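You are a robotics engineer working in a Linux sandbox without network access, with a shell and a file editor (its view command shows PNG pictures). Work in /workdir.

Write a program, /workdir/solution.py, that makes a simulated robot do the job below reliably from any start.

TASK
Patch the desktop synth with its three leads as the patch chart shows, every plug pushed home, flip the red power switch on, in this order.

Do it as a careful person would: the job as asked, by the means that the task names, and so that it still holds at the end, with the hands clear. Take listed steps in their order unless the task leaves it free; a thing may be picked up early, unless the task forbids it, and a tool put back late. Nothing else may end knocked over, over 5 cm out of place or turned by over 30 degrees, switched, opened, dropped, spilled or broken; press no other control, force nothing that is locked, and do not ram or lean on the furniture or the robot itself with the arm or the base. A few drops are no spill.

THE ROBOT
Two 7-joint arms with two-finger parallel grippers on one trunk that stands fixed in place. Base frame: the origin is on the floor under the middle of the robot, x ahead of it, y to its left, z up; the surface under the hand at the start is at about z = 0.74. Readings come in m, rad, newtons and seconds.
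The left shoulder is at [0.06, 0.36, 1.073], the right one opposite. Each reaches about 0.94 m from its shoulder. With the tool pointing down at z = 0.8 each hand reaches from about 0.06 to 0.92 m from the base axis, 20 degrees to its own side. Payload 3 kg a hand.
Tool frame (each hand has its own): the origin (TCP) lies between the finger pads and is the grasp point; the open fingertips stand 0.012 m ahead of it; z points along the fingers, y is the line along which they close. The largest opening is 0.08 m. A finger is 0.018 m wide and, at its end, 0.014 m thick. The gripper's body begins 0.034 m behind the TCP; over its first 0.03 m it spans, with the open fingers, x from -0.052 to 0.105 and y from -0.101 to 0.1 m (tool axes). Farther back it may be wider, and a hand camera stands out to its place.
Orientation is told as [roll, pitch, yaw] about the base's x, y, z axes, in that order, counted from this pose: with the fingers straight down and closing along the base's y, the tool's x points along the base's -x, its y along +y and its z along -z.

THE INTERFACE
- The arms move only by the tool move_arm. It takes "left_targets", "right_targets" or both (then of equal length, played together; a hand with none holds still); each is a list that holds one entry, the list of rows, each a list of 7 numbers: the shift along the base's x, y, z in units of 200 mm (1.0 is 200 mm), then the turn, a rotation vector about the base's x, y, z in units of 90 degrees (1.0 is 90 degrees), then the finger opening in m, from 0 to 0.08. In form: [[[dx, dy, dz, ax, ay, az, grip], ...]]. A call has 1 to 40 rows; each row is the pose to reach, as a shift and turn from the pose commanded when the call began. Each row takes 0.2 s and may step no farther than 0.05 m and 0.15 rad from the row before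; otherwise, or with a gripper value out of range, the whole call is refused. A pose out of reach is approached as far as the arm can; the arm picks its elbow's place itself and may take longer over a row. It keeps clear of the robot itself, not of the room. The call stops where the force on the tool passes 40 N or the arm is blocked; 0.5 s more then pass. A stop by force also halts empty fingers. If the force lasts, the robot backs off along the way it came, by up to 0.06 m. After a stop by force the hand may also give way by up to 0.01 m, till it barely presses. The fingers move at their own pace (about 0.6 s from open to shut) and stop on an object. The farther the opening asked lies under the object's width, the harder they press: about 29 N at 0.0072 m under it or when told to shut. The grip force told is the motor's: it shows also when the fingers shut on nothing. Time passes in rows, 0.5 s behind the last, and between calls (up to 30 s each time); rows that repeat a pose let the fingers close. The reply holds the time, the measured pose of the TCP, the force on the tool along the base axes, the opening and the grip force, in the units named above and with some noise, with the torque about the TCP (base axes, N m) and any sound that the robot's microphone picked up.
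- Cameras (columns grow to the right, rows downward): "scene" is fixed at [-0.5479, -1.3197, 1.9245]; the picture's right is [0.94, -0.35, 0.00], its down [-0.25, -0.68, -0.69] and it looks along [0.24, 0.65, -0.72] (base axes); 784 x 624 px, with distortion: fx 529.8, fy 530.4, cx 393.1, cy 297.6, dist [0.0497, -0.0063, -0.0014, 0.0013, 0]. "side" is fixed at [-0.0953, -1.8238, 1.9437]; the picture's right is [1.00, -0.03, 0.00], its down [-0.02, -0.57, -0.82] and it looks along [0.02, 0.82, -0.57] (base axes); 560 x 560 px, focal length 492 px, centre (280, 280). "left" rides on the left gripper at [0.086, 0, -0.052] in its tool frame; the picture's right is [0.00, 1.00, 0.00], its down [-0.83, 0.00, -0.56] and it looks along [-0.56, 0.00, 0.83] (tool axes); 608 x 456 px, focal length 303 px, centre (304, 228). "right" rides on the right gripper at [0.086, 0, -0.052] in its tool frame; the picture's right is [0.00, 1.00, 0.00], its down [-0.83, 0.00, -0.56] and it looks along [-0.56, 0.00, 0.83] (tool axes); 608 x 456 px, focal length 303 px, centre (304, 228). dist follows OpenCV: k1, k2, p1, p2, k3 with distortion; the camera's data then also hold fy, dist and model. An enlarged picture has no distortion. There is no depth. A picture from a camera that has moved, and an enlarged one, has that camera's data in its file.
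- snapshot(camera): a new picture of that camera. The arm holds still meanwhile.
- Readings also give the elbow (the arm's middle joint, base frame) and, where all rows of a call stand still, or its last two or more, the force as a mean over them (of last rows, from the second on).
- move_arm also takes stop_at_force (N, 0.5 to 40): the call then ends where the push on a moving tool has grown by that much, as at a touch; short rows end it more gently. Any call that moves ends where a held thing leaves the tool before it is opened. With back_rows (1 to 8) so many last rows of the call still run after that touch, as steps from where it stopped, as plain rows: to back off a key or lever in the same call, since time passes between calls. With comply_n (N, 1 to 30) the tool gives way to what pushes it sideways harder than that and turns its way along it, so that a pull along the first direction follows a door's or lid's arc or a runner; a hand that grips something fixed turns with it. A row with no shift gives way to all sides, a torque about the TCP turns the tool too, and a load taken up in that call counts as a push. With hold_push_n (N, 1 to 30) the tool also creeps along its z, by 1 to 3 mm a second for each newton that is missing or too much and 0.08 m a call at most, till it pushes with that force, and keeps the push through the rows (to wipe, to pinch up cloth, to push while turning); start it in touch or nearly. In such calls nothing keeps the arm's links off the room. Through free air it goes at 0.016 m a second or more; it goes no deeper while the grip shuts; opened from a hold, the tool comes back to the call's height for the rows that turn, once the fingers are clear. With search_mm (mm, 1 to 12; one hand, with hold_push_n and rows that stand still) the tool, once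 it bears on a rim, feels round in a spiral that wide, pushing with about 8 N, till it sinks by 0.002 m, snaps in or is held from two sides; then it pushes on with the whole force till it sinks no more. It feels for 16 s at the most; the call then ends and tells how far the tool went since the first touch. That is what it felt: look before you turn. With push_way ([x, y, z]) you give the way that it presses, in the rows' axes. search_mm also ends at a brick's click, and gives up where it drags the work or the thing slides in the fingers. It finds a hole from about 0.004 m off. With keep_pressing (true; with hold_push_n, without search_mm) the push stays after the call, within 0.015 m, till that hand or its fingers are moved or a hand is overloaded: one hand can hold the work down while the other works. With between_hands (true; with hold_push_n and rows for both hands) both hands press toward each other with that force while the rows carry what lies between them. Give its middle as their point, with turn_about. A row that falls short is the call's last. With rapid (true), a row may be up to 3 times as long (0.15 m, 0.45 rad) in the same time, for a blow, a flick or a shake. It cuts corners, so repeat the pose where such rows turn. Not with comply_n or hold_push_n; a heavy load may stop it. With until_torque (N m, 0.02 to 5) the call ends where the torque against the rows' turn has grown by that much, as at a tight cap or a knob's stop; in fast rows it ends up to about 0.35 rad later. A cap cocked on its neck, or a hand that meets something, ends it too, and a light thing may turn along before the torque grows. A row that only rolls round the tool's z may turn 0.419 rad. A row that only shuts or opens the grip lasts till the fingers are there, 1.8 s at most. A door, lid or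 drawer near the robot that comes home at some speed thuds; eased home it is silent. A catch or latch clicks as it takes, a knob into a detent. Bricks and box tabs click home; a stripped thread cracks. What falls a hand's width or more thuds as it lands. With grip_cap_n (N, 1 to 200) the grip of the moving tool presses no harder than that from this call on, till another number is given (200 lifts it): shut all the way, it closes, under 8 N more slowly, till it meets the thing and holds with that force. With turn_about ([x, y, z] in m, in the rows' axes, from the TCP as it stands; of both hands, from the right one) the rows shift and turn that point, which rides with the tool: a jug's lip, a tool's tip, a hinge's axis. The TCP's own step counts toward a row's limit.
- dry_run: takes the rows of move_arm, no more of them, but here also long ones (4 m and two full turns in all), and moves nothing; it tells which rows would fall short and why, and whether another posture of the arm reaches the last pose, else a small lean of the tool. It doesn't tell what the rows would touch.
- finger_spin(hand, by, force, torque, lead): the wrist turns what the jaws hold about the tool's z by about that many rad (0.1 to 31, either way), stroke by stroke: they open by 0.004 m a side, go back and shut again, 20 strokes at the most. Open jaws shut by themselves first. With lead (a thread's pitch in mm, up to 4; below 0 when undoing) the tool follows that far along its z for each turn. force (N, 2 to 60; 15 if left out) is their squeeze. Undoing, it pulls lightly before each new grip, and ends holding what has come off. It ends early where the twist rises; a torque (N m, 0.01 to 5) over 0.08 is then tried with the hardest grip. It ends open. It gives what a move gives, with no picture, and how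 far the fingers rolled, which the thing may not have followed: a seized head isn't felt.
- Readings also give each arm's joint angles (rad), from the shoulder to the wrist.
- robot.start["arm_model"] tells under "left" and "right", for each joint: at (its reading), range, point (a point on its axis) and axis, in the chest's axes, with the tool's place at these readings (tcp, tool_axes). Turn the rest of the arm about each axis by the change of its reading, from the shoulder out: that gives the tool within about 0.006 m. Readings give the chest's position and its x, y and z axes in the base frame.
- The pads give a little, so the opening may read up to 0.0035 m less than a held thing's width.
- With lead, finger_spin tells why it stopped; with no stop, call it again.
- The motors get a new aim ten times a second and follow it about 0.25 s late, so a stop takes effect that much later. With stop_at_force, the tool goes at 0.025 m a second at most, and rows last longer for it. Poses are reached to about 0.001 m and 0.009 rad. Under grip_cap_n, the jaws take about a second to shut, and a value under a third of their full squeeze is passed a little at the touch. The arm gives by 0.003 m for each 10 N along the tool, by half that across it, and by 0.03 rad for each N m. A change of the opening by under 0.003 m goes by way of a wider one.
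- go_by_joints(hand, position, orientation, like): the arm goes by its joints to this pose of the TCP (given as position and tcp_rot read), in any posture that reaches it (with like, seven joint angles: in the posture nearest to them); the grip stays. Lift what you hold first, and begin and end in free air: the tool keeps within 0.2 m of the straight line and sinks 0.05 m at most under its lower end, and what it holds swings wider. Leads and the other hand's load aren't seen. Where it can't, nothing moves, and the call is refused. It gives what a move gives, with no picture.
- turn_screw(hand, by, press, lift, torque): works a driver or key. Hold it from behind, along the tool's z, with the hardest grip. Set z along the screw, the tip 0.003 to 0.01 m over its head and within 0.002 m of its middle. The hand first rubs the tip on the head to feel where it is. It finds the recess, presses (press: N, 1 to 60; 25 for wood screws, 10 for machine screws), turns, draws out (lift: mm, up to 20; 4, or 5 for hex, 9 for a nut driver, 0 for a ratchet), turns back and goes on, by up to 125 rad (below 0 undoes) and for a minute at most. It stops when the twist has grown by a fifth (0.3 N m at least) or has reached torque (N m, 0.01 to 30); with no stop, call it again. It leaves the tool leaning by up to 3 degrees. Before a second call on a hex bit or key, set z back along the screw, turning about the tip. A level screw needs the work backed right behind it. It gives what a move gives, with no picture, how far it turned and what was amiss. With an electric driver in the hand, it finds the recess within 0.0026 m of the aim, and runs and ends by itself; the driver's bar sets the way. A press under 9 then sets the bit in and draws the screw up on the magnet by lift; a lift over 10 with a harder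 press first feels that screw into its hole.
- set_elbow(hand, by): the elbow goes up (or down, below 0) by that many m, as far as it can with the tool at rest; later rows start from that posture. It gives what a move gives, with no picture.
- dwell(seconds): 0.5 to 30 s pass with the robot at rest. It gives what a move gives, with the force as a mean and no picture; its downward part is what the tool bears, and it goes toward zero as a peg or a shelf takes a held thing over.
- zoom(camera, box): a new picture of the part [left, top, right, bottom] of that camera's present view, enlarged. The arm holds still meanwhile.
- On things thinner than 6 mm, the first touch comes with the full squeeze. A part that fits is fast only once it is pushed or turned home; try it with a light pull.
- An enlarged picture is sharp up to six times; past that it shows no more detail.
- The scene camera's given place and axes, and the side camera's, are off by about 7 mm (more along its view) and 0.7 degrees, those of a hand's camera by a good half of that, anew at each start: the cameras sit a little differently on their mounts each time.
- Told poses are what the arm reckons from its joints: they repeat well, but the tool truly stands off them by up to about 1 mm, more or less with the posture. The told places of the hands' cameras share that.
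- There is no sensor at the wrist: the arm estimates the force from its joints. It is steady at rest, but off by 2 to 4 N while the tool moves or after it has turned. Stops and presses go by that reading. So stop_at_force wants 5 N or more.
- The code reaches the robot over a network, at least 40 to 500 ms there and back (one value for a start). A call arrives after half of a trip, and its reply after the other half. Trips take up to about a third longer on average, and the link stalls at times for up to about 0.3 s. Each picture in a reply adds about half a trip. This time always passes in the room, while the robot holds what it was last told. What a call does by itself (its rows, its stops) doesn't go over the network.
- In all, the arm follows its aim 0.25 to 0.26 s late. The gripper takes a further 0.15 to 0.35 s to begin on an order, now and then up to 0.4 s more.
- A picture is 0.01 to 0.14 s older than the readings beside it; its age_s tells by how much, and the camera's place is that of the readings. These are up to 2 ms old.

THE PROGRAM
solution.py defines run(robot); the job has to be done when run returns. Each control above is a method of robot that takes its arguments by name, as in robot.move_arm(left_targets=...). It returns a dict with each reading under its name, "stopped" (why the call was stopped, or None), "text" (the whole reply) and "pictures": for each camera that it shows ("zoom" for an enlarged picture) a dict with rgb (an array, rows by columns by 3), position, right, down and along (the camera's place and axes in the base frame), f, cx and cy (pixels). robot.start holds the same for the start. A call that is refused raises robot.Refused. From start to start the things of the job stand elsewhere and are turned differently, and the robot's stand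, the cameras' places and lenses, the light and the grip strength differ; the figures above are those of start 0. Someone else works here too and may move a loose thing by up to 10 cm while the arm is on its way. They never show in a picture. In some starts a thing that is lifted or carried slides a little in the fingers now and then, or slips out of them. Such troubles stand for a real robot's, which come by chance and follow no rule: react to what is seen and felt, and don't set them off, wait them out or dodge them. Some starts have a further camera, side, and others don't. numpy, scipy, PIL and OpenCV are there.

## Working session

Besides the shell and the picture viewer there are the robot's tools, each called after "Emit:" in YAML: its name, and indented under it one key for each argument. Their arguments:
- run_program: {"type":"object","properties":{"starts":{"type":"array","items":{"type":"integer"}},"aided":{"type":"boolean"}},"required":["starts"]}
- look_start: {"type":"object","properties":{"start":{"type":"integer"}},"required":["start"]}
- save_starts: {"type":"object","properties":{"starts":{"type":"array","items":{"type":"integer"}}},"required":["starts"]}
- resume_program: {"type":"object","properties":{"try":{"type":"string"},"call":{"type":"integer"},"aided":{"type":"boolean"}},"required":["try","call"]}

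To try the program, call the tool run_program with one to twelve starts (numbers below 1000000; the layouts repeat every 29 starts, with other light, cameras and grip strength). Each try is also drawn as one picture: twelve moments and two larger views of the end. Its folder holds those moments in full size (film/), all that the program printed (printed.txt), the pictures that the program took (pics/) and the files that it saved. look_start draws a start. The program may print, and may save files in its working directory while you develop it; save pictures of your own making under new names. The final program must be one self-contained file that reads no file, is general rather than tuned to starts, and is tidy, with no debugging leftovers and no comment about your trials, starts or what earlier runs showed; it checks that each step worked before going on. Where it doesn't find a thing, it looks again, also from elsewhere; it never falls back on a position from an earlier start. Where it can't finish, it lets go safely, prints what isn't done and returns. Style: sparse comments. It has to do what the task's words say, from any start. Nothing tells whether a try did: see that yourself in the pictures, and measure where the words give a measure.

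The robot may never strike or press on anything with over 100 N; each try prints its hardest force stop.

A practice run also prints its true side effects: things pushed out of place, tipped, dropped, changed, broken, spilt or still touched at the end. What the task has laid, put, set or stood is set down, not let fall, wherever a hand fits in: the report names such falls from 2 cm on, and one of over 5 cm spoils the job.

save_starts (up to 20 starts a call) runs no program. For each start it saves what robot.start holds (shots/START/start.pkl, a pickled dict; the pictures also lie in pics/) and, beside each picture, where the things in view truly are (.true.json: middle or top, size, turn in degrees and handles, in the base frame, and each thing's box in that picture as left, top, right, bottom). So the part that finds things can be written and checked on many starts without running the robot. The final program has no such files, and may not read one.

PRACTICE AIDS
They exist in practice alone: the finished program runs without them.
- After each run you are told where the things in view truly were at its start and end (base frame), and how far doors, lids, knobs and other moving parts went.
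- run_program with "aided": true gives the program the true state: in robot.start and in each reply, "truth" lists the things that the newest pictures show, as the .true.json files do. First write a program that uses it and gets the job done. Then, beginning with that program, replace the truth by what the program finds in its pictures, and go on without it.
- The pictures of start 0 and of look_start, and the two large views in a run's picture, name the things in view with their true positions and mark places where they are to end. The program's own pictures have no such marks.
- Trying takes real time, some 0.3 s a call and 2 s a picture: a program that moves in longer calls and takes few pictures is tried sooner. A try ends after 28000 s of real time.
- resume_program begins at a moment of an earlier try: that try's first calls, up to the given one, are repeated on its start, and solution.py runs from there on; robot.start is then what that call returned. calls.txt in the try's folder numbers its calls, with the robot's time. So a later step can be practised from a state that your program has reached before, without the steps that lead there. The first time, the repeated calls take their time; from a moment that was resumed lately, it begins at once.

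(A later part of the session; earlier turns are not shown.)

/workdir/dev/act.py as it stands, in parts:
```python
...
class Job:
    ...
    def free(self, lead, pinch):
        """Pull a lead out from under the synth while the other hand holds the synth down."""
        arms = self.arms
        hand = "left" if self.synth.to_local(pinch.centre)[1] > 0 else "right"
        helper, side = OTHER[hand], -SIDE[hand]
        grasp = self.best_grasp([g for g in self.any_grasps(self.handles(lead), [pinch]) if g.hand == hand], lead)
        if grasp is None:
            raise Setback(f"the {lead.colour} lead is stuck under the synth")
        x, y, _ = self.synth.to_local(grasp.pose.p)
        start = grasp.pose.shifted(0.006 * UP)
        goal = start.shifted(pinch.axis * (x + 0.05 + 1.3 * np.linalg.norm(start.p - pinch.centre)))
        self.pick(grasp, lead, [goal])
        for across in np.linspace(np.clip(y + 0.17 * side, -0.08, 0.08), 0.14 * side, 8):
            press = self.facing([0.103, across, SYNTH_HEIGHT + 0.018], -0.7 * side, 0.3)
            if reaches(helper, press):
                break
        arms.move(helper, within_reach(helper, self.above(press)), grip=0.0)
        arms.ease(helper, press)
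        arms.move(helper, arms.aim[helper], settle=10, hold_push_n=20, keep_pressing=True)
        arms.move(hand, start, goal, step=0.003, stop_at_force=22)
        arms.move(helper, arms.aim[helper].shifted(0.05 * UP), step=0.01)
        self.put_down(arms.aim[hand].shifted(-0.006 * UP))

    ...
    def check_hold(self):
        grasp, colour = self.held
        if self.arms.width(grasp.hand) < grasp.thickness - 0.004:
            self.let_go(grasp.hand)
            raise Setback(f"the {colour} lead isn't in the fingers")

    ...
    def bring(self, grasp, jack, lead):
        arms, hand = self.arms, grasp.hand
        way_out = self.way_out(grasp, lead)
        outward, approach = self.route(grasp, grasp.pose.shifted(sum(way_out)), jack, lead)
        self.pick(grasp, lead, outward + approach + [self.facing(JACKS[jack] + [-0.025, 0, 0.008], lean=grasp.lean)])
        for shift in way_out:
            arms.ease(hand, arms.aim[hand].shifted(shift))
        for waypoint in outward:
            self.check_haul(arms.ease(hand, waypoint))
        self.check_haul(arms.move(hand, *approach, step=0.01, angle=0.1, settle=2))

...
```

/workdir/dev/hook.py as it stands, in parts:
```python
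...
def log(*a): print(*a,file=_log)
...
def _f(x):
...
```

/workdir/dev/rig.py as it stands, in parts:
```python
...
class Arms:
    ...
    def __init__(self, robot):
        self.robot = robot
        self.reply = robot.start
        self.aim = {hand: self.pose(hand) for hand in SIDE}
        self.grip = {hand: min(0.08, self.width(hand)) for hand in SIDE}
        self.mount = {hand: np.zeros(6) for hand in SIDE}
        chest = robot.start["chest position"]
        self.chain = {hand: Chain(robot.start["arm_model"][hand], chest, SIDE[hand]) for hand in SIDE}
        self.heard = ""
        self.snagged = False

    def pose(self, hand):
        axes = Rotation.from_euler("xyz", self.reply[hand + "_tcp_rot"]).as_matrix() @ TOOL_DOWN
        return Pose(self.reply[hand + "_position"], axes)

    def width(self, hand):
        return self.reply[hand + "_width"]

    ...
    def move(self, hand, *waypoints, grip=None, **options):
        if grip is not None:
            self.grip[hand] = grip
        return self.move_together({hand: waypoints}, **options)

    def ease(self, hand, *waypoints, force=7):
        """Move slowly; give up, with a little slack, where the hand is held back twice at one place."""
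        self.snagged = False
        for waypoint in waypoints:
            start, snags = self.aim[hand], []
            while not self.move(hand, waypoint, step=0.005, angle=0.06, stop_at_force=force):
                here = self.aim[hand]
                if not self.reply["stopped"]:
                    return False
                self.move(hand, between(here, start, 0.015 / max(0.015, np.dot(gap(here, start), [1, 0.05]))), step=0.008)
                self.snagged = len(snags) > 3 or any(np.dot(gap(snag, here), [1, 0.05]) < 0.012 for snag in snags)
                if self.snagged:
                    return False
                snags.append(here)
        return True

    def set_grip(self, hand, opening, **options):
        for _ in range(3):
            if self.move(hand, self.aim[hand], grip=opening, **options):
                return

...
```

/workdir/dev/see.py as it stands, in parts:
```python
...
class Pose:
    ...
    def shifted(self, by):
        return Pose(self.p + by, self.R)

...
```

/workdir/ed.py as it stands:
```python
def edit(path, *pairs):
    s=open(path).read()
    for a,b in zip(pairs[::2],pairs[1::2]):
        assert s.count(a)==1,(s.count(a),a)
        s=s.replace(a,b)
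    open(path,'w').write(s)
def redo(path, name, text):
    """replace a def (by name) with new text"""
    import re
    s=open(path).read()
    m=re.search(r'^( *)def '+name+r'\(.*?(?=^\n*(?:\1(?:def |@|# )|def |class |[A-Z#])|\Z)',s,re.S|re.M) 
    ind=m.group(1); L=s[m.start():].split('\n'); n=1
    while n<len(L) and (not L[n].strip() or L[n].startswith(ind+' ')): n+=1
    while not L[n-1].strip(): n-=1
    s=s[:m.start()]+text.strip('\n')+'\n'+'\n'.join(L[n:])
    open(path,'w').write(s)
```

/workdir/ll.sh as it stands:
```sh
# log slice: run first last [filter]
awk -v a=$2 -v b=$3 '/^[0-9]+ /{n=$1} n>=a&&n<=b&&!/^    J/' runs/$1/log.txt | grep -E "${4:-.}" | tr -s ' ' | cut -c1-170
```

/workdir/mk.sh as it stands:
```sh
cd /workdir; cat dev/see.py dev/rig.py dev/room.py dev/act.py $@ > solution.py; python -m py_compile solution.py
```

```bash
cd /workdir && sh ll.sh 023_start322 122 133; sh ll.sh 023_start328 58 66;  sh ll.sh 023_start330 162 180; sh ll.sh 023_start330 186 198; cat sh.py; python sh.py a 3 0.8 runs/023_start330/p16[25].pkl runs/023_start330/p189.pkl
```

```text
122 t315 pick<free l [819.8 270.8 753.4] [ -0.3 -5.9 -131.3] F [1.3, 0.2, -0.5] w4.7
123 t316 pick<free l [819.9 270.8 753.5] [ -0.3 -5.9 -131.3] F [0.8, 0.3, -1.0] w3.6
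124 t321 free<patch r [828.4 -18.2 959.9] [ 0.1 -17.2 35.9] F [0.0, -1.1, -0.6] w0.0
125 t325 free<patch r [828.2 -18.5 870.8] [ 0.1 -17.2 35.8] F [1.9, -0.3, -1.0] w0.0
126 t328 free<patch r [832.6 -16.3 866.8] [ 0. -17.4 35.9] F [-7.9, -4.9, 17.9] w0.0
127 t337 free<patch l [709.2 278.5 759.5] [ -0.2 -5.9 -131.3] F [0.6, 0.4, -0.1] w3.6
128 t344 free<patch l [627.3 282.9 759.6] [ 0. -5.8 -131.1] F [0.9, 1.8, -1.4] w3.6
# 128 free<patch !! ['stopped in row 30 (right hand): the force on the tool passed its limit at 40 N (the readings are from after the stop); the commanded pose is now the
129 t346 free<patch r [832.6 -15.6 915.4] [ 0. -17.4 35.9] F [0.9, -0.5, -2.1] w0.0
130 t348 put_down<free l [627.2 282.8 794.9] [ 0. -5.9 -131.1] F [-1.4, -0.7, -0.3] w3.6
131 t349 put_down<free l [627.2 282.7 794.7] [ 0. -5.9 -131.1] F [0.1, 0.1, -0.3] w3.6
132 t350 put_down<free l [627.2 282.7 794.7] [ 0. -5.8 -131.1] F [0.1, -0.2, -0.3] w3.6
133 t352 put_down<free l [627.1 282.6 771.5] [ 0. -5.8 -131.1] F [-0.2, 0.0, -0.5] w3.6
58 t138 pick<free r [ 640.4 -183.6 752.9] [ 0. -5.6 0. ] F [-0.4, 0.2, -3.0] w4.2
59 t143 free<patch l [795.2 -38. 959.1] [ 0.1 -17.2 -49.6] F [1.0, 0.3, 1.9] w0.0
60 t148 free<patch l [800.5 -38.6 870.2] [ 0.1 -17.4 -49.5] F [-0.3, -0.4, -1.3] w0.0
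61 t151 free<patch l [803.4 -40.4 866. ] [ 0. -17.4 -49.6] F [-10.0, 9.0, 15.4] w0.0
62 t154 free<patch r [ 615.3 -179.4 759. ] [ 0. -5.6 -0.1] F [1.1, -0.4, 2.6] w4.1
# 62 free<patch !! ['stopped in row 13 (left hand): the force on the tool passed its limit at 40 N (the readings are from after the stop); the commanded pose is now the m
63 t156 free<patch l [804. -40.9 915.5] [ 0.1 -17.4 -49.6] F [-1.0, 0.3, -3.2] w0.0
64 t158 put_down<free r [ 615.4 -179.9 794.4] [ 0. -5.6 -0.1] F [0.3, -0.1, -2.3] w4.1
65 t159 put_down<free r [ 615.4 -179.8 794.3] [ 0. -5.6 -0.1] F [0.8, 0.4, 0.2] w4.1
66 t160 put_down<free r [ 615.4 -179.8 794.4] [ 0. -5.6 -0.1] F [-0.4, 0.0, -0.3] w4.1
162 zoom left inspect<patch
# 162 t379 inspect green -> green ['P[-121, -94, 7]-49/0'] cable22
# 162 t379 best_grasp -> G(left P[-121, -94, 7]-49/0 skew0 lean30 op28 c0.7)
# 162 t379 way_out -> [0. 0. 0.] [-0. 0. -0.]
163 t385 fly<straddle l [528.1 -86.1 930.8] [ 0.1 -9.8 -53.8] F [0.7, -1.8, 0.4] w27.8
163 t385 fly<straddle r [ 420.5 -548.8 1099.9] [-0.2 0.2 -0.1] F [-0.3, 1.8, -0.3] w79.9
164 t390 straddle<pick l [527.4 -86.7 830.7] [ 0. -29.8 -54. ] F [-0.1, 1.1, 0.1] w27.8
165 zoom left straddle<pick
166 t394 straddle<pick l [527.1 -85.9 771.7] [ 0. -29.7 -54. ] F [-1.0, 0.1, 0.2] w27.8
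167 t397 straddle<pick l [527.4 -85.6 760.2] [ -0.1 -29.8 -53.9] F [0.6, -1.1, 1.0] w27.8
# 167 straddle<pick !! ["stopped in row 11 (left hand): the force on the tool changed by as much as was asked; the commanded pose now lies on the row's line, as far along
168 t399 pick<bring l [526.7 -85.9 759.8] [ -0.2 -30.2 -53.9] F [-0.1, -1.8, 2.2] w14.1
169 t400 pick<bring l [526.8 -85.9 760.2] [ -0.2 -30.3 -53.8] F [-0.1, -1.5, 1.9] w12.6
170 t401 bring<patch l [526.4 -85.6 763.2] [ -0.2 -30.2 -53.9] F [-0.5, 0.4, 0.2] w12.6
171 t402 bring<patch l [527.3 -85.8 765.8] [ -0.1 -30.4 -54. ] F [0.3, 2.7, 4.9] w0.0
# 171 bring<patch !! ["stopped in row 2 (left hand): the force on the tool changed by as much as was asked; the commanded pose now lies on the row's line, as far along as
172 t403 bring<patch l [527.6 -85.7 765.3] [ 0. -29.6 -54. ] F [-1.5, 1.1, 9.2] w0.0
173 t404 bring<patch l [525.5 -82.2 764.3] [ -0.1 -29.4 -54. ] F [0.6, 0.4, 1.1] w0.0
# 173 bring<patch !! ['stopped in row 3 (left hand): the force on the tool passed its limit at 40 N (the readings are from after the stop); the commanded pose is now the 
174 t405 bring<patch l [527.9 -86. 764.6] [ 0.1 -30.1 -54.1] F [0.3, 0.6, 0.6] w0.0
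175 t408 bring<patch l [498.3 -46.8 779.8] [ 0.1 -30.1 -54.1] F [1.3, -0.5, -0.2] w0.0
176 t409 let_go<check_hold l [498.3 -46.7 779.7] [ 0.1 -30.1 -54.1] F [0.7, 0.1, 0.1] w28.1
177 t410 let_go<check_hold l [498.1 -46.5 793.5] [ 0.1 -30.1 -54.1] F [0.1, -0.6, 0.4] w28.1
178 t411 let_go<check_hold l [498. -46.5 793.5] [ 0.1 -30.1 -54.1] F [-0.1, -0.9, 0.6] w40.0
179 t418 withdraw<let_go l [498.3 -46.9 960. ] [ -0.1 -10.4 -54.2] F [0.6, -0.5, -0.7] w40.0
# 179 SETBACK the green lead isn't in the fingers check_hold<bring
180 t422 clear_hands<survey l [ 362.4 159.8 1119.9] [ 0. 9.6 -0.2] F [-0.2, -0.5, 0.6] w79.9
180 t422 clear_hands<survey r [ 363. -159.8 1120.1] [-0.1 10.2 -0.1] F [-0.6, 0.8, 1.6] w79.9
186 zoom left inspect<patch
# 186 t422 inspect green -> green ['P[-110, -103, 7]-53/-0'] cable22
# 186 t422 best_grasp -> G(left P[-110, -103, 7]-53/-0 skew0 lean30 op20 c0.9)
# 186 t422 way_out -> [0. 0. 0.] [-0. 0. -0.]
187 t428 fly<straddle l [539.5 -96.2 930.9] [ 0.1 -9.8 -57.5] F [0.5, 0.4, -0.2] w19.6
187 t428 fly<straddle r [ 420.4 -549.8 1100.2] [-0.2 0. 0.2] F [1.0, -0.1, 0.6] w79.9
188 t434 straddle<pick l [538.2 -96.9 830.7] [ 0. -29.5 -57.5] F [-0.7, 0.6, -0.8] w19.6
189 zoom left straddle<pick
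190 t437 straddle<pick l [537.2 -94.9 771.7] [ 0.2 -30.1 -57.6] F [0.8, -0.9, 0.9] w19.6
191 t440 straddle<pick l [538.1 -95.2 760.1] [ 0.2 -30.5 -57.4] F [1.2, 0.5, 3.7] w20.0
# 191 straddle<pick !! ["stopped in row 11 (left hand): the force on the tool changed by as much as was asked; the commanded pose now lies on the row's line, as far along
192 t443 pick<bring l [537.1 -95. 760.2] [ 0. -30.4 -57.4] F [-0.2, 1.7, 4.2] w13.7
193 t444 pick<bring l [537.3 -94.8 760.4] [ 0. -30.6 -57.1] F [0.0, 1.1, 4.1] w12.2
194 t445 bring<patch l [537.1 -94.5 763.1] [ 0. -30.5 -57.2] F [0.0, -0.8, -0.4] w12.2
195 t448 bring<patch l [510.2 -52.5 764.1] [ 0. -30.5 -57.2] F [0.2, 0.5, -1.2] w12.2
196 t449 bring<patch l [510.2 -53.9 779. ] [ -0.2 -29.8 -57.1] F [0.2, -0.3, 0.6] w12.2
197 t454 bring<patch l [510.7 -54.2 879.9] [ -0.2 -9.8 -57.3] F [0.1, -0.7, -1.6] w12.2
198 t458 bring<patch l [555. -95.5 889.5] [ 0.1 -29.9 -5. ] F [-0.3, 0.1, 1.5] w12.2
import pickle,sys,cv2,numpy as np
# usage: sh.py out cols scale files...
out,cols,sc=sys.argv[1],int(sys.argv[2]),float(sys.argv[3])
import os
if os.path.exists("v/"+out+".png"): os.remove("v/"+out+".png")
ims=[]
for f in sys.argv[4:]:
    im=pickle.load(open(f,'rb'))['pic']['rgb'][:,:,::-1] if f.endswith('pkl') else cv2.imread(f)
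    if im.shape[:2]==(456,608): im=im[::-1,::-1]
    im=cv2.resize(im,(int(608*sc),int(456*sc)),interpolation=cv2.INTER_AREA if sc<1 else cv2.INTER_CUBIC)
    cv2.putText(im,f.split('/')[-1][:-4],(3,14),0,0.5,(0,255,255),1)
    ims.append(im)
while len(ims)%cols: ims.append(ims[0]*0)
cv2.imwrite('v/'+out+'.png',np.vstack([np.hstack(ims[i:i+cols]) for i in range(0,len(ims),cols)]))
```

View /workdir/v/a.png

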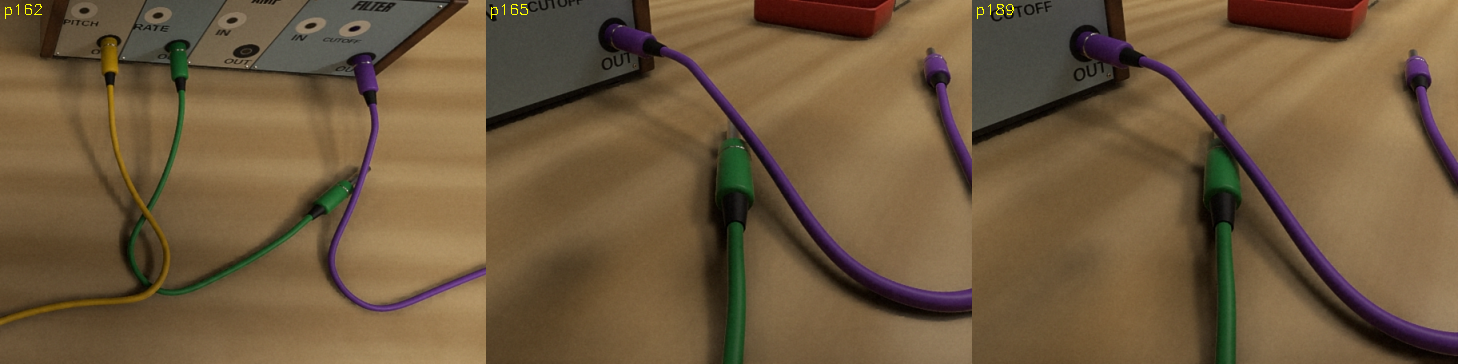

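```bash
cd /workdir && python - <<'E'
import glob,pickle
for r in sorted(glob.glob('runs/023_*')):
    f=sorted(glob.glob(r+'/p[0-9]*.pkl'))[-1]
    t=pickle.load(open(f,'rb'))['last']['text']
    print(r,[l for l in t.split('\n') if l.startswith(('stops so far','hardest press'))])
E
sh ll.sh 023_start328 24 45 'free|pick|pinch|best'; grep -E '^ *(12[5-9]|6[0-3])[ :.]' runs/023_start322/calls.txt | cut -c1-400 | tail -5; python sh.py a 3 0.8 runs/023_start328/p0{24,51}.pkl runs/023_start322/p116.pkl
```

```text
runs/023_start321 []
runs/023_start322 ['stops so far: 1, the hardest at 40 N']
runs/023_start324 []
runs/023_start325 []
runs/023_start327 []
runs/023_start328 ['stops so far: 1, the hardest at 40 N']
runs/023_start330 ['stops so far: 1, the hardest at 40 N']
runs/023_start331 []
runs/023_start332 []
runs/023_start333 []
runs/023_start348 []
runs/023_start349 []
# 24 t43 pinch -> R[5, -140, 2]180/-0
# 24 t43 best_grasp -> G(right P[-98, -80, 7]126/-0 skew0 lean6 op17 c0.8)
26 t54 straddle<pick r [577. -42.4 828.2] [ 0.1 -5.9 117.4] F [-0.2, -1.2, 0.0] w17.0
27 zoom right straddle<pick
28 t58 straddle<pick r [576.5 -43.5 769.5] [ -0.1 -5.6 117.4] F [0.4, 1.8, -0.1] w17.0
29 t61 straddle<pick r [576.3 -43.5 754. ] [ -0.1 -5.6 117.4] F [0.0, -2.3, 0.8] w17.0
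30 t63 pick<free r [576.3 -43.5 754.1] [ -0.1 -5.6 117.4] F [-0.3, -2.9, 0.2] w5.8
31 t65 pick<free r [576.3 -43.5 754.1] [ -0.1 -5.6 117.4] F [-0.7, -2.9, 0.4] w5.2
32 t70 free<patch l [815.3 54.8 961.1] [ 0.1 -17.2 -49.3] F [-1.4, 0.1, -1.9] w0.0
33 t75 free<patch l [815.3 54.4 869.4] [ 0.1 -17.2 -49.3] F [0.3, 1.6, 0.6] w0.0
34 t78 free<patch l [817.9 52.1 866.1] [ 0.1 -17.3 -49.3] F [-8.8, 5.1, 17.8] w0.0
35 t86 free<patch r [467.9 -26.4 760.1] [ -0.2 -5.6 117.4] F [0.6, 0.1, -0.2] w5.2
36 t88 free<patch r [450.7 -23.1 760. ] [ -0.1 -5.5 117.5] F [1.6, -0.3, -0.6] w5.2
37 t90 free<patch l [818.4 50.3 903.2] [ 0.1 -17.2 -49.3] F [0.2, 0.4, -1.2] w0.0
38 t92 put_down<free r [451.2 -23.2 794.5] [ -0.1 -5.6 117.5] F [0.8, 0.1, -1.0] w5.2
39 t93 put_down<free r [451.2 -23.4 794.2] [ -0.1 -5.6 117.5] F [1.3, -1.1, -0.7] w5.2
40 t94 put_down<free r [451.2 -23.4 794.3] [ -0.1 -5.6 117.5] F [1.4, -0.6, -1.0] w5.2
41 t96 put_down<free r [451.1 -23.7 771.7] [ -0.1 -5.6 117.5] F [0.3, -1.3, 0.0] w5.2
42 t99 put_down<free r [451.5 -23.4 755.6] [ -0.1 -5.6 117.5] F [1.6, -0.4, -0.3] w5.2
125 325.4 s move_arm
126 328.4 s move_arm
127 337.3 s move_arm
128 344.0 s move_arm
129 345.8 s move_arm
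```

View /workdir/v/a.png

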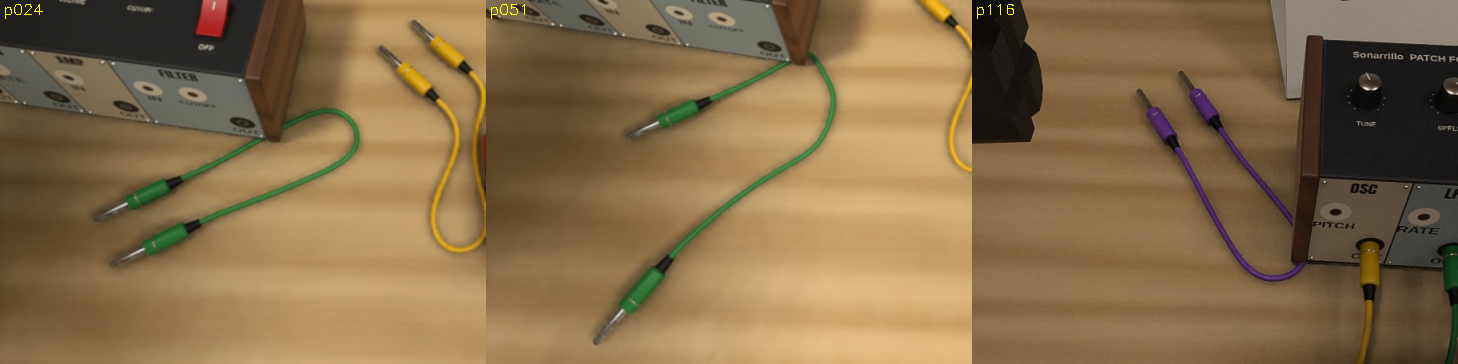

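```bash
cd /workdir && python - <<'E'
from ed import *
edit('dev/rig.py','''        self.snagged = False
        for waypoint in waypoints:''','''        self.snagged, width = False, self.width(hand)
        for waypoint in waypoints:''','''                if not self.reply["stopped"]:
                    return False''','''                if not self.reply["stopped"] or self.width(hand) < width - 0.003:
                    return False''')
edit('dev/act.py','''            arms.ease(hand, arms.aim[hand].shifted(shift))
''','''            arms.ease(hand, arms.aim[hand].shifted(shift))
            self.check_hold()
''','hold_push_n=20','hold_push_n=16')
open('dev/fault.py','w').write('''

# ---- fault injection: (number of seated plugs, n-th haul check of that patch)
FAULTS={0:[(0,4),(3,3)],1:[(1,3),(4,5)],2:[(2,4),(5,2)],3:[(0,6),(3,6)],4:[(1,6),(4,2)],5:[(2,7),(5,6)],6:[(1,5),(3,5)],7:[(2,3),(5,4)]}
_ch=Job.check_haul; _cnt={}
def _haul(self,arrived):
    k=len(self.plugged); _cnt[k]=_cnt.get(k,0)+1
    if 'plan' not in _cnt: _cnt['plan']=FAULTS[int(SPY.start['pictures']['scene']['rgb'].astype(int).sum())%8]; log('#','PLAN',_cnt['plan'])
    if (k,_cnt[k]) in _cnt['plan']:
        h=self.held[0].hand; log('#',SPY.n,'FAULT at',_f(self.arms.pose(h)))
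        self.arms.set_grip(h,0.03); self.arms.move(h,self.arms.aim[h],settle=3); self.arms.set_grip(h,0.0)
    _ch(self,arrived)
Job.check_haul=_haul
''')
E
sh mk.sh dev/hook.py dev/fault.py
```

```text
(no output)
```

Emit:
run_program:
  starts: [351,352,355,357,358,377,383,390]
  aided: true

```text
start 351: the program ran to its end; ended at 1131 s after 437 calls; force stops 0; side effects: none; picture: runs/024_start351/film.png
truly, at the start (base frame, m): yellow synth lead middle [0.614, -0.26, 0.743]; yellow synth plug middle [0.712, -0.202, 0.747], turned -60.0 degrees; yellow synth plug middle [0.733, -0.238, 0.747], turned -60.0 degrees; green synth lead middle [0.608, -0.085, 0.743]; green synth plug middle [0.533, 0.007, 0.747], turned 29.0 degrees; green synth plug middle [0.569, 0.027, 0.747], turned 29.0 degrees; purple synth lead middle [0.791, 0.228, 0.743]; purple synth plug middle [0.883, 0.304, 0.747], turned -60.0 degrees; purple synth plug middle [0.904, 0.268, 0.747], turned -60.0 degrees; red power switch middle [0.762, -0.07, 0.856], turned to -14.0 degrees (shut -14.0, open 14.0); thumb nut middle [0.656, -0.437, 0.892], turned -90.0 degrees; desktop synth tune knob middle [0.802, 0.145, 0.861], turned to -20.0 degrees (shut -140.0, open 140.0); desktop synth speed knob middle [0.798, 0.09, 0.86], turned to 40.0 degrees (shut -140.0, open 140.0); desktop synth volume knob middle [0.794, 0.035, 0.86], turned to -60.0 degrees (shut -140.0, open 140.0); valve guard middle [0.656, -0.505, 0.859], turned -90.0 degrees; valve middle [0.656, -0.479, 0.828], turned -90.0 degrees
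truly, at the end (base frame, m): yellow synth lead middle [0.628, 0.066, 0.779]; yellow synth plug middle [0.719, -0.014, 0.814], turned -96.0 degrees; yellow synth plug middle [0.733, 0.138, 0.774], turned -94.0 degrees; green synth lead middle [0.61, 0.02, 0.779]; green synth plug middle [0.714, -0.049, 0.814], turned 85.0 degrees; green synth plug middle [0.727, 0.078, 0.774], turned 85.0 degrees; purple synth lead middle [0.616, -0.009, 0.787]; purple synth plug middle [0.713, -0.08, 0.774], turned -96.0 degrees; purple synth plug middle [0.724, 0.048, 0.814], turned 84.0 degrees; red power switch middle [0.764, -0.069, 0.856], turned to 13.9 degrees (shut -14.0, open 14.0); thumb nut middle [0.656, -0.437, 0.892], turned -90.0 degrees; desktop synth tune knob middle [0.808, 0.146, 0.86], turned to -20.0 degrees (shut -140.0, open 140.0); valve guard middle [0.656, -0.505, 0.859], turned -90.0 degrees; desktop synth speed knob middle [0.803, 0.091, 0.86], turned to 40.0 degrees (shut -140.0, open 140.0); valve middle [0.656, -0.479, 0.828], turned -90.0 degrees; scrap tray middle [0.67, -0.325, 0.754], turned -88.0 degrees
truly, parts that move: red power switch turns from -14 (shut) to 14 (open) degrees: -14 at the start, -14 to 13.9 on the way, 13.9 at the end; desktop synth tune knob turns from -140 (shut) to 140 (open) degrees: -20 at the start, -20 to -20 on the way, -20 at the end; desktop synth speed knob turns from -140 (shut) to 140 (open) degrees: 40 at the start, 40 to 40 on the way, 40 at the end; desktop synth volume knob turns from -140 (shut) to 140 (open) degrees: -60 at the start, -60 to -60 on the way, -60 at the end; desktop synth cutoff knob turns from -140 (shut) to 140 (open) degrees: 75 at the start, 75 to 75 on the way, 75 at the end

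start 352: the program ran to its end; ended at 834 s after 364 calls; force stops 0; side effects: none; picture: runs/024_start352/film.png
truly, at the start (base frame, m): yellow synth lead middle [0.672, -0.184, 0.743]; yellow synth plug middle [0.789, -0.163, 0.747], turned -90.0 degrees; yellow synth plug middle [0.789, -0.205, 0.747], turned -90.0 degrees; green synth lead middle [0.642, -0.074, 0.743]; green synth plug middle [0.591, 0.033, 0.747], turned 16.0 degrees; green synth plug middle [0.631, 0.045, 0.747], turned 16.0 degrees; purple synth lead middle [0.619, 0.297, 0.743]; purple synth plug middle [0.733, 0.264, 0.747], turned -116.0 degrees; purple synth plug middle [0.714, 0.226, 0.747], turned -116.0 degrees; red power switch middle [0.741, -0.083, 0.856], turned to -14.0 degrees (shut -14.0, open 14.0); thumb nut middle [0.656, -0.437, 0.892], turned -90.0 degrees; valve guard middle [0.656, -0.505, 0.859], turned -90.0 degrees; valve middle [0.656, -0.479, 0.828], turned -90.0 degrees; thumb nut middle [0.656, -0.573, 0.892], turned -90.0 degrees; desktop synth tune knob middle [0.775, 0.134, 0.86], turned to -20.0 degrees (shut -140.0, open 140.0); scrap tray middle [0.67, -0.325, 0.754], turned -88.0 degrees
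truly, at the end (base frame, m): yellow synth lead middle [0.601, 0.047, 0.781]; yellow synth plug middle [0.693, -0.03, 0.814], turned -93.0 degrees; yellow synth plug middle [0.701, 0.122, 0.774], turned -92.0 degrees; green synth lead middle [0.585, 0.003, 0.778]; green synth plug middle [0.692, -0.065, 0.814], turned 88.0 degrees; green synth plug middle [0.698, 0.063, 0.774], turned 87.0 degrees; purple synth lead middle [0.595, -0.024, 0.774]; purple synth plug middle [0.69, -0.096, 0.774], turned -93.0 degrees; purple synth plug middle [0.696, 0.032, 0.814], turned -92.0 degrees; red power switch middle [0.742, -0.083, 0.856], turned to 14.0 degrees (shut -14.0, open 14.0); thumb nut middle [0.656, -0.437, 0.892], turned -90.0 degrees; desktop synth tune knob middle [0.775, 0.134, 0.86], turned to -20.0 degrees (shut -140.0, open 140.0); desktop synth speed knob middle [0.773, 0.079, 0.86], turned to 40.0 degrees (shut -140.0, open 140.0); valve guard middle [0.656, -0.505, 0.859], turned -90.0 degrees; valve middle [0.656, -0.479, 0.828], turned -90.0 degrees; desktop synth cutoff knob middle [0.768, -0.028, 0.86], turned to 75.0 degrees (shut -140.0, open 140.0)
truly, parts that move: red power switch turns from -14 (shut) to 14 (open) degrees: -14 at the start, -14 to 14 on the way, 14 at the end; desktop synth tune knob turns from -140 (shut) to 140 (open) degrees: -20 at the start, -20 to -20 on the way, -20 at the end; desktop synth speed knob turns from -140 (shut) to 140 (open) degrees: 40 at the start, 40 to 40 on the way, 40 at the end; desktop synth cutoff knob turns from -140 (shut) to 140 (open) degrees: 75 at the start, 75 to 75 on the way, 75 at the end; desktop synth volume knob turns from -140 (shut) to 140 (open) degrees: -60 at the start, -60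 to -60 on the way, -60 at the end; preamp gain knob turns from -140 (shut) to 140 (open) degrees: -140 at the start, -140 to -140 on the way, -140 at the end

start 355: the program ran to its end; ended at 1107 s after 457 calls; force stops 0; side effects: none; picture: runs/024_start355/film.png
truly, at the start (base frame, m): yellow synth lead middle [0.712, -0.129, 0.743]; yellow synth plug middle [0.831, -0.143, 0.747], turned -107.0 degrees; yellow synth plug middle [0.818, -0.183, 0.747], turned -107.0 degrees; green synth lead middle [0.645, 0.025, 0.743]; green synth plug middle [0.574, 0.12, 0.747], turned 26.0 degrees; green synth plug middle [0.612, 0.139, 0.747], turned 26.0 degrees; purple synth lead middle [0.543, 0.357, 0.743]; purple synth plug middle [0.656, 0.319, 0.747], turned -119.0 degrees; purple synth plug middle [0.636, 0.282, 0.747], turned -119.0 degrees; red power switch middle [0.798, -0.044, 0.856], turned to -14.0 degrees (shut -14.0, open 14.0); thumb nut middle [0.656, -0.387, 0.892], turned -90.0 degrees; desktop synth tune knob middle [0.788, 0.175, 0.86], turned to -20.0 degrees (shut -140.0, open 140.0); desktop synth cutoff knob middle [0.814, 0.015, 0.86], turned to 75.0 degrees (shut -140.0, open 140.0); desktop synth speed knob middle [0.797, 0.12, 0.86], turned to 40.0 degrees (shut -140.0, open 140.0); desktop synth volume knob middle [0.805, 0.066, 0.86], turned to -60.0 degrees (shut -140.0, open 140.0); valve guard middle [0.656, -0.455, 0.859], turned -90.0 degrees
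truly, at the end (base frame, m): yellow synth lead middle [0.656, 0.031, 0.799]; yellow synth plug middle [0.717, 0.148, 0.774], turned 99.0 degrees; yellow synth plug middle [0.741, -0.003, 0.814], turned -83.0 degrees; green synth lead middle [0.629, 0.009, 0.771]; green synth plug middle [0.727, 0.089, 0.774], turned -81.0 degrees; green synth plug middle [0.747, -0.037, 0.814], turned -81.0 degrees; purple synth lead middle [0.644, -0.016, 0.771]; purple synth plug middle [0.75, -0.068, 0.774], turned -82.0 degrees; purple synth plug middle [0.732, 0.059, 0.814], turned -80.0 degrees; red power switch middle [0.799, -0.044, 0.856], turned to 13.9 degrees (shut -14.0, open 14.0); thumb nut middle [0.656, -0.387, 0.892], turned -90.0 degrees; valve guard middle [0.656, -0.455, 0.859], turned -90.0 degrees; desktop synth tune knob middle [0.788, 0.175, 0.86], turned to -20.0 degrees (shut -140.0, open 140.0); valve middle [0.656, -0.429, 0.828], turned -90.0 degrees; desktop synth speed knob middle [0.797, 0.12, 0.86], turned to 40.0 degrees (shut -140.0, open 140.0); thumb nut middle [0.656, -0.523, 0.892], turned -90.0 degrees
truly, parts that move: red power switch turns from -14 (shut) to 14 (open) degrees: -14 at the start, -14 to 13.9 on the way, 13.9 at the end; desktop synth tune knob turns from -140 (shut) to 140 (open) degrees: -20 at the start, -20 to -20 on the way, -20 at the end; desktop synth cutoff knob turns from -140 (shut) to 140 (open) degrees: 75 at the start, 75 to 75 on the way, 75 at the end; desktop synth speed knob turns from -140 (shut) to 140 (open) degrees: 40 at the start, 40 to 40 on the way, 40 at the end; desktop synth volume knob turns from -140 (shut) to 140 (open) degrees: -60 at the start, -60 to -60 on the way, -60 at the end

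start 357: the program ran to its end; ended at 987 s after 436 calls; force stops 0; side effects: none; picture: runs/024_start357/film.png
truly, at the start (base frame, m): yellow synth lead middle [0.654, -0.315, 0.743]; yellow synth plug middle [0.742, -0.272, 0.747], turned -49.0 degrees; yellow synth plug middle [0.77, -0.303, 0.747], turned -49.0 degrees; green synth lead middle [0.66, -0.159, 0.743]; green synth plug middle [0.588, -0.064, 0.747], turned 27.0 degrees; green synth plug middle [0.625, -0.045, 0.747], turned 27.0 degrees; purple synth lead middle [0.617, 0.219, 0.743]; purple synth plug middle [0.73, 0.255, 0.747], turned -83.0 degrees; purple synth plug middle [0.735, 0.213, 0.747], turned -83.0 degrees; red power switch middle [0.724, -0.122, 0.857], turned to -14.0 degrees (shut -14.0, open 14.0); thumb nut middle [0.606, -0.487, 0.892], turned -90.0 degrees; valve guard middle [0.606, -0.555, 0.859], turned -90.0 degrees; desktop synth tune knob middle [0.784, 0.089, 0.86], turned to -20.0 degrees (shut -140.0, open 140.0); desktop synth speed knob middle [0.775, 0.035, 0.86], turned to 40.0 degrees (shut -140.0, open 140.0); valve middle [0.606, -0.529, 0.828], turned -90.0 degrees; thumb nut middle [0.606, -0.623, 0.892], turned -90.0 degrees
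truly, at the end (base frame, m): yellow synth lead middle [0.599, 0.025, 0.8]; yellow synth plug middle [0.684, -0.066, 0.814], turned -98.0 degrees; yellow synth plug middle [0.708, 0.085, 0.774], turned -98.0 degrees; green synth lead middle [0.58, -0.034, 0.776]; green synth plug middle [0.699, 0.026, 0.774], turned -99.0 degrees; green synth plug middle [0.678, -0.1, 0.814], turned -99.0 degrees; purple synth lead middle [0.585, -0.048, 0.775]; purple synth plug middle [0.673, -0.13, 0.774], turned -100.0 degrees; purple synth plug middle [0.694, -0.004, 0.814], turned -98.0 degrees; red power switch middle [0.726, -0.123, 0.856], turned to 13.8 degrees (shut -14.0, open 14.0); thumb nut middle [0.606, -0.487, 0.892], turned -90.0 degrees; desktop synth cutoff knob middle [0.758, -0.071, 0.86], turned to 75.0 degrees (shut -140.0, open 140.0); desktop synth tune knob middle [0.784, 0.089, 0.86], turned to -20.0 degrees (shut -140.0, open 140.0); scrap tray middle [0.62, -0.375, 0.754], turned -88.0 degrees; desktop synth speed knob middle [0.775, 0.034, 0.86], turned to 40.0 degrees (shut -140.0, open 140.0); desktop synth volume knob middle [0.766, -0.02, 0.86], turned to -60.0 degrees (shut -140.0, open 140.0)
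truly, parts that move: red power switch turns from -14 (shut) to 14 (open) degrees: -14 at the start, -14 to 14 on the way, 13.8 at the end; desktop synth tune knob turns from -140 (shut) to 140 (open) degrees: -20 at the start, -20 to -20 on the way, -20 at the end; desktop synth speed knob turns from -140 (shut) to 140 (open) degrees: 40 at the start, 40 to 40 on the way, 40 at the end; desktop synth cutoff knob turns from -140 (shut) to 140 (open) degrees: 75 at the start, 75 to 75 on the way, 75 at the end; desktop synth volume knob turns from -140 (shut) to 140 (open) degrees: -60 at the start, -60 to -60 on the way, -60 at the end; preamp gain knob turns from -140 (shut) to 140 (open) degrees: -140 at the start, -140 to -140 on the way, -140 at the end

start 358: the program ran to its end; ended at 1072 s after 445 calls; force stops 0; side effects: none; picture: runs/024_start358/film.png
truly, at the start (base frame, m): yellow synth lead middle [0.592, -0.18, 0.743]; yellow synth plug middle [0.711, -0.171, 0.747], turned -96.0 degrees; yellow synth plug middle [0.707, -0.212, 0.747], turned -95.0 degrees; green synth lead middle [0.643, -0.002, 0.743]; green synth plug middle [0.654, 0.116, 0.747], turned -16.0 degrees; green synth plug middle [0.695, 0.105, 0.747], turned -16.0 degrees; purple synth lead middle [0.563, 0.301, 0.743]; purple synth plug middle [0.681, 0.283, 0.747], turned -109.0 degrees; purple synth plug middle [0.667, 0.243, 0.747], turned -109.0 degrees; red power switch middle [0.824, -0.088, 0.856], turned to -14.0 degrees (shut -14.0, open 14.0); thumb nut middle [0.656, -0.437, 0.892], turned -90.0 degrees; desktop synth cutoff knob middle [0.844, -0.03, 0.86], turned to 75.0 degrees (shut -140.0, open 140.0); valve guard middle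 [0.656, -0.505, 0.859], turned -90.0 degrees
truly, at the end (base frame, m): yellow synth lead middle [0.669, 0.022, 0.776]; yellow synth plug middle [0.771, -0.042, 0.814], turned -86.0 degrees; yellow synth plug middle [0.758, 0.11, 0.774], turned -85.0 degrees; green synth lead middle [0.664, -0.021, 0.765]; green synth plug middle [0.764, 0.051, 0.774], turned -85.0 degrees; green synth plug middle [0.773, -0.077, 0.814], turned -86.0 degrees; purple synth lead middle [0.672, -0.046, 0.775]; purple synth plug middle [0.776, -0.107, 0.774], turned -86.0 degrees; purple synth plug middle [0.765, 0.02, 0.814], turned -85.0 degrees; red power switch middle [0.826, -0.088, 0.856], turned to 14.0 degrees (shut -14.0, open 14.0); thumb nut middle [0.656, -0.437, 0.892], turned -90.0 degrees; desktop synth tune knob middle [0.832, 0.131, 0.86], turned to -20.0 degrees (shut -140.0, open 140.0); valve guard middle [0.656, -0.505, 0.859], turned -90.0 degrees; valve middle [0.656, -0.479, 0.828], turned -90.0 degrees; scrap tray middle [0.67, -0.325, 0.754], turned -88.0 degrees; desktop synth speed knob middle [0.836, 0.077, 0.86], turned to 40.0 degrees (shut -140.0, open 140.0)
truly, parts that move: red power switch turns from -14 (shut) to 14 (open) degrees: -14 at the start, -14 to 14 on the way, 14 at the end; desktop synth cutoff knob turns from -140 (shut) to 140 (open) degrees: 75 at the start, 75 to 75 on the way, 75 at the end; desktop synth tune knob turns from -140 (shut) to 140 (open) degrees: -20 at the start, -20 to -20 on the way, -20 at the end; desktop synth speed knob turns from -140 (shut) to 140 (open) degrees: 40 at the start, 40 to 40 on the way, 40 at the end; desktop synth volume knob turns from -140 (shut) to 140 (open) degrees: -60 at the start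, -60 to -60 on the way, -60 at the end

start 377: the program ran to its end; ended at 807 s after 347 calls; force stops 0; side effects: none; picture: runs/024_start377/film.png
truly, at the start (base frame, m): yellow synth lead middle [0.572, -0.215, 0.743]; yellow synth plug middle [0.688, -0.186, 0.747], turned -87.0 degrees; yellow synth plug middle [0.69, -0.228, 0.747], turned -87.0 degrees; green synth lead middle [0.546, -0.068, 0.743]; green synth plug middle [0.557, 0.051, 0.747], turned -16.0 degrees; green synth plug middle [0.598, 0.039, 0.747], turned -16.0 degrees; purple synth lead middle [0.606, 0.281, 0.743]; purple synth plug middle [0.721, 0.313, 0.747], turned -85.0 degrees; purple synth plug middle [0.725, 0.271, 0.747], turned -85.0 degrees; red power switch middle [0.72, -0.063, 0.856], turned to -14.0 degrees (shut -14.0, open 14.0); desktop synth tune knob middle [0.749, 0.154, 0.86], turned to -20.0 degrees (shut -140.0, open 140.0); desktop synth speed knob middle [0.748, 0.099, 0.86], turned to 40.0 degrees (shut -140.0, open 140.0); desktop synth volume knob middle [0.747, 0.044, 0.86], turned to -60.0 degrees (shut -140.0, open 140.0); thumb nut middle [0.656, -0.437, 0.892], turned -90.0 degrees; desktop synth cutoff knob middle [0.746, -0.008, 0.86], turned to 75.0 degrees (shut -140.0, open 140.0); desktop synth middle [0.741, 0.045, 0.797], turned -91.0 degrees
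truly, at the end (base frame, m): yellow synth lead middle [0.575, 0.061, 0.776]; yellow synth plug middle [0.672, -0.012, 0.814], turned -91.0 degrees; yellow synth plug middle [0.673, 0.141, 0.774], turned -90.0 degrees; green synth lead middle [0.565, 0.017, 0.767]; green synth plug middle [0.673, 0.081, 0.774], turned -91.0 degrees; green synth plug middle [0.671, -0.047, 0.814], turned -91.0 degrees; purple synth lead middle [0.569, -0.014, 0.782]; purple synth plug middle [0.67, -0.078, 0.774], turned -91.0 degrees; purple synth plug middle [0.673, 0.051, 0.814], turned -91.0 degrees; red power switch middle [0.721, -0.063, 0.856], turned to 14.0 degrees (shut -14.0, open 14.0); thumb nut middle [0.656, -0.437, 0.892], turned -90.0 degrees; desktop synth tune knob middle [0.749, 0.154, 0.86], turned to -20.0 degrees (shut -140.0, open 140.0); desktop synth speed knob middle [0.748, 0.099, 0.86], turned to 40.0 degrees (shut -140.0, open 140.0); desktop synth volume knob middle [0.747, 0.044, 0.86], turned to -60.0 degrees (shut -140.0, open 140.0); valve guard middle [0.656, -0.505, 0.859], turned -90.0 degrees; valve middle [0.656, -0.479, 0.828], turned -90.0 degrees
truly, parts that move: red power switch turns from -14 (shut) to 14 (open) degrees: -14 at the start, -14 to 14 on the way, 14 at the end; desktop synth tune knob turns from -140 (shut) to 140 (open) degrees: -20 at the start, -20 to -20 on the way, -20 at the end; desktop synth speed knob turns from -140 (shut) to 140 (open) degrees: 40 at the start, 40 to 40 on the way, 40 at the end; desktop synth volume knob turns from -140 (shut) to 140 (open) degrees: -60 at the start, -60 to -60 on the way, -60 at the end; desktop synth cutoff knob turns from -140 (shut) to 140 (open) degrees: 75 at the start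, 75 to 75 on the way, 75 at the end; preamp gain knob turns from -140 (shut) to 140 (open) degrees: -140 at the start, -140 to -140 on the way, -140 at the end

start 383: the program ran to its end; ended at 731 s after 347 calls; force stops 0; side effects: none; picture: runs/024_start383/film.png
truly, at the start (base frame, m): yellow synth lead middle [0.6, -0.224, 0.743]; yellow synth plug middle [0.719, -0.229, 0.747], turned -102.0 degrees; yellow synth plug middle [0.71, -0.27, 0.747], turned -102.0 degrees; green synth lead middle [0.614, -0.098, 0.743]; green synth plug middle [0.585, 0.017, 0.747], turned 4.0 degrees; green synth plug middle [0.627, 0.02, 0.747], turned 4.0 degrees; purple synth lead middle [0.678, 0.248, 0.743]; purple synth plug middle [0.796, 0.262, 0.747], turned -94.0 degrees; purple synth plug middle [0.793, 0.22, 0.747], turned -94.0 degrees; red power switch middle [0.732, -0.111, 0.856], turned to -14.0 degrees (shut -14.0, open 14.0); thumb nut middle [0.656, -0.487, 0.892], turned -90.0 degrees; desktop synth speed knob middle [0.8, 0.039, 0.86], turned to 40.0 degrees (shut -140.0, open 140.0); desktop synth tune knob middle [0.814, 0.092, 0.86], turned to -20.0 degrees (shut -140.0, open 140.0); desktop synth volume knob middle [0.785, -0.014, 0.86], turned to -60.0 degrees (shut -140.0, open 140.0); valve guard middle [0.656, -0.555, 0.859], turned -90.0 degrees; desktop synth cutoff knob middle [0.771, -0.064, 0.86], turned to 75.0 degrees (shut -140.0, open 140.0)
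truly, at the end (base frame, m): yellow synth lead middle [0.625, 0.044, 0.775]; yellow synth plug middle [0.698, -0.05, 0.814], turned -106.0 degrees; yellow synth plug middle [0.739, 0.097, 0.774], turned -105.0 degrees; green synth lead middle [0.599, 0.008, 0.774]; green synth plug middle [0.722, 0.04, 0.774], turned -105.0 degrees; green synth plug middle [0.689, -0.084, 0.814], turned -106.0 degrees; purple synth lead middle [0.603, -0.021, 0.773]; purple synth plug middle [0.68, -0.113, 0.774], turned -106.0 degrees; purple synth plug middle [0.715, 0.01, 0.814], turned -105.0 degrees; red power switch middle [0.733, -0.112, 0.856], turned to 14.0 degrees (shut -14.0, open 14.0); thumb nut middle [0.656, -0.487, 0.892], turned -90.0 degrees; desktop synth cutoff knob middle [0.771, -0.064, 0.86], turned to 75.0 degrees (shut -140.0, open 140.0); desktop synth tune knob middle [0.815, 0.092, 0.86], turned to -20.0 degrees (shut -140.0, open 140.0); desktop synth speed knob middle [0.8, 0.039, 0.86], turned to 40.0 degrees (shut -140.0, open 140.0); desktop synth volume knob middle [0.785, -0.014, 0.86], turned to -60.0 degrees (shut -140.0, open 140.0); scrap tray middle [0.67, -0.375, 0.754], turned -88.0 degrees
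truly, parts that move: red power switch turns from -14 (shut) to 14 (open) degrees: -14 at the start, -14 to 14 on the way, 14 at the end; desktop synth speed knob turns from -140 (shut) to 140 (open) degrees: 40 at the start, 40 to 40 on the way, 40 at the end; desktop synth tune knob turns from -140 (shut) to 140 (open) degrees: -20 at the start, -20 to -20 on the way, -20 at the end; desktop synth volume knob turns from -140 (shut) to 140 (open) degrees: -60 at the start, -60 to -60 on the way, -60 at the end; desktop synth cutoff knob turns from -140 (shut) to 140 (open) degrees: 75 at the start, 75 to 75 on the way, 75 at the end

start 390: the program ran to its end; ended at 885 s after 398 calls; force stops 0; side effects: none; picture: runs/024_start390/film.png
truly, at the start (base frame, m): yellow synth lead middle [0.596, -0.098, 0.743]; yellow synth plug middle [0.715, -0.099, 0.747], turned -100.0 degrees; yellow synth plug middle [0.707, -0.14, 0.747], turned -100.0 degrees; green synth lead middle [0.665, 0.068, 0.743]; green synth plug middle [0.617, 0.177, 0.747], turned 14.0 degrees; green synth plug middle [0.658, 0.187, 0.747], turned 14.0 degrees; purple synth lead middle [0.586, 0.315, 0.743]; purple synth plug middle [0.693, 0.366, 0.747], turned -75.0 degrees; purple synth plug middle [0.705, 0.326, 0.747], turned -74.0 degrees; red power switch middle [0.746, -0.021, 0.856], turned to -14.0 degrees (shut -14.0, open 14.0); thumb nut middle [0.606, -0.387, 0.892], turned -90.0 degrees; valve guard middle [0.606, -0.455, 0.859], turned -90.0 degrees; valve middle [0.606, -0.429, 0.828], turned -90.0 degrees; scrap tray middle [0.62, -0.275, 0.754], turned -88.0 degrees; thumb nut middle [0.606, -0.523, 0.892], turned -90.0 degrees; milky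 valve middle [0.606, -0.481, 0.828], turned -90.0 degrees
truly, at the end (base frame, m): yellow synth lead middle [0.563, 0.133, 0.759]; yellow synth plug middle [0.596, 0.017, 0.764], turned -142.0 degrees; yellow synth plug middle [0.7, 0.182, 0.774], turned -90.0 degrees; green synth lead middle [0.589, 0.061, 0.771]; green synth plug middle [0.699, 0.123, 0.774], turned -91.0 degrees; green synth plug middle [0.697, -0.005, 0.814], turned -91.0 degrees; purple synth lead middle [0.598, 0.035, 0.769]; purple synth plug middle [0.696, -0.036, 0.774], turned -92.0 degrees; purple synth plug middle [0.698, 0.092, 0.814], turned -90.0 degrees; red power switch middle [0.746, -0.021, 0.856], turned to -14.0 degrees (shut -14.0, open 14.0); thumb nut middle [0.606, -0.387, 0.892], turned -90.0 degrees; valve guard middle [0.606, -0.455, 0.859], turned -90.0 degrees; valve middle [0.606, -0.429, 0.828], turned -90.0 degrees; desktop synth tune knob middle [0.774, 0.196, 0.86], turned to -20.0 degrees (shut -140.0, open 140.0); desktop synth speed knob middle [0.773, 0.142, 0.86], turned to 40.0 degrees (shut -140.0, open 140.0); thumb nut middle [0.606, -0.523, 0.892], turned -90.0 degrees
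truly, parts that move: red power switch turns from -14 (shut) to 14 (open) degrees: -14 at the start, -14 to -14 on the way, -14 at the end; desktop synth tune knob turns from -140 (shut) to 140 (open) degrees: -20 at the start, -20 to -20 on the way, -20 at the end; desktop synth speed knob turns from -140 (shut) to 140 (open) degrees: 40 at the start, 40 to 40 on the way, 40 at the end; desktop synth volume knob turns from -140 (shut) to 140 (open) degrees: -60 at the start, -60 to -60 on the way, -60 at the end; desktop synth cutoff knob turns from -140 (shut) to 140 (open) degrees: 75 at the start, 75 to 75 on the way, 75 at the end; preamp gain knob turns from -140 (shut) to 140 (open) degrees: -140 at the start, -140 to -140 on the way, -140 at the end
Stopped: the yellow lead isn't in the fingers
Not done: the yellow plug in FILTER IN, the power switch
```

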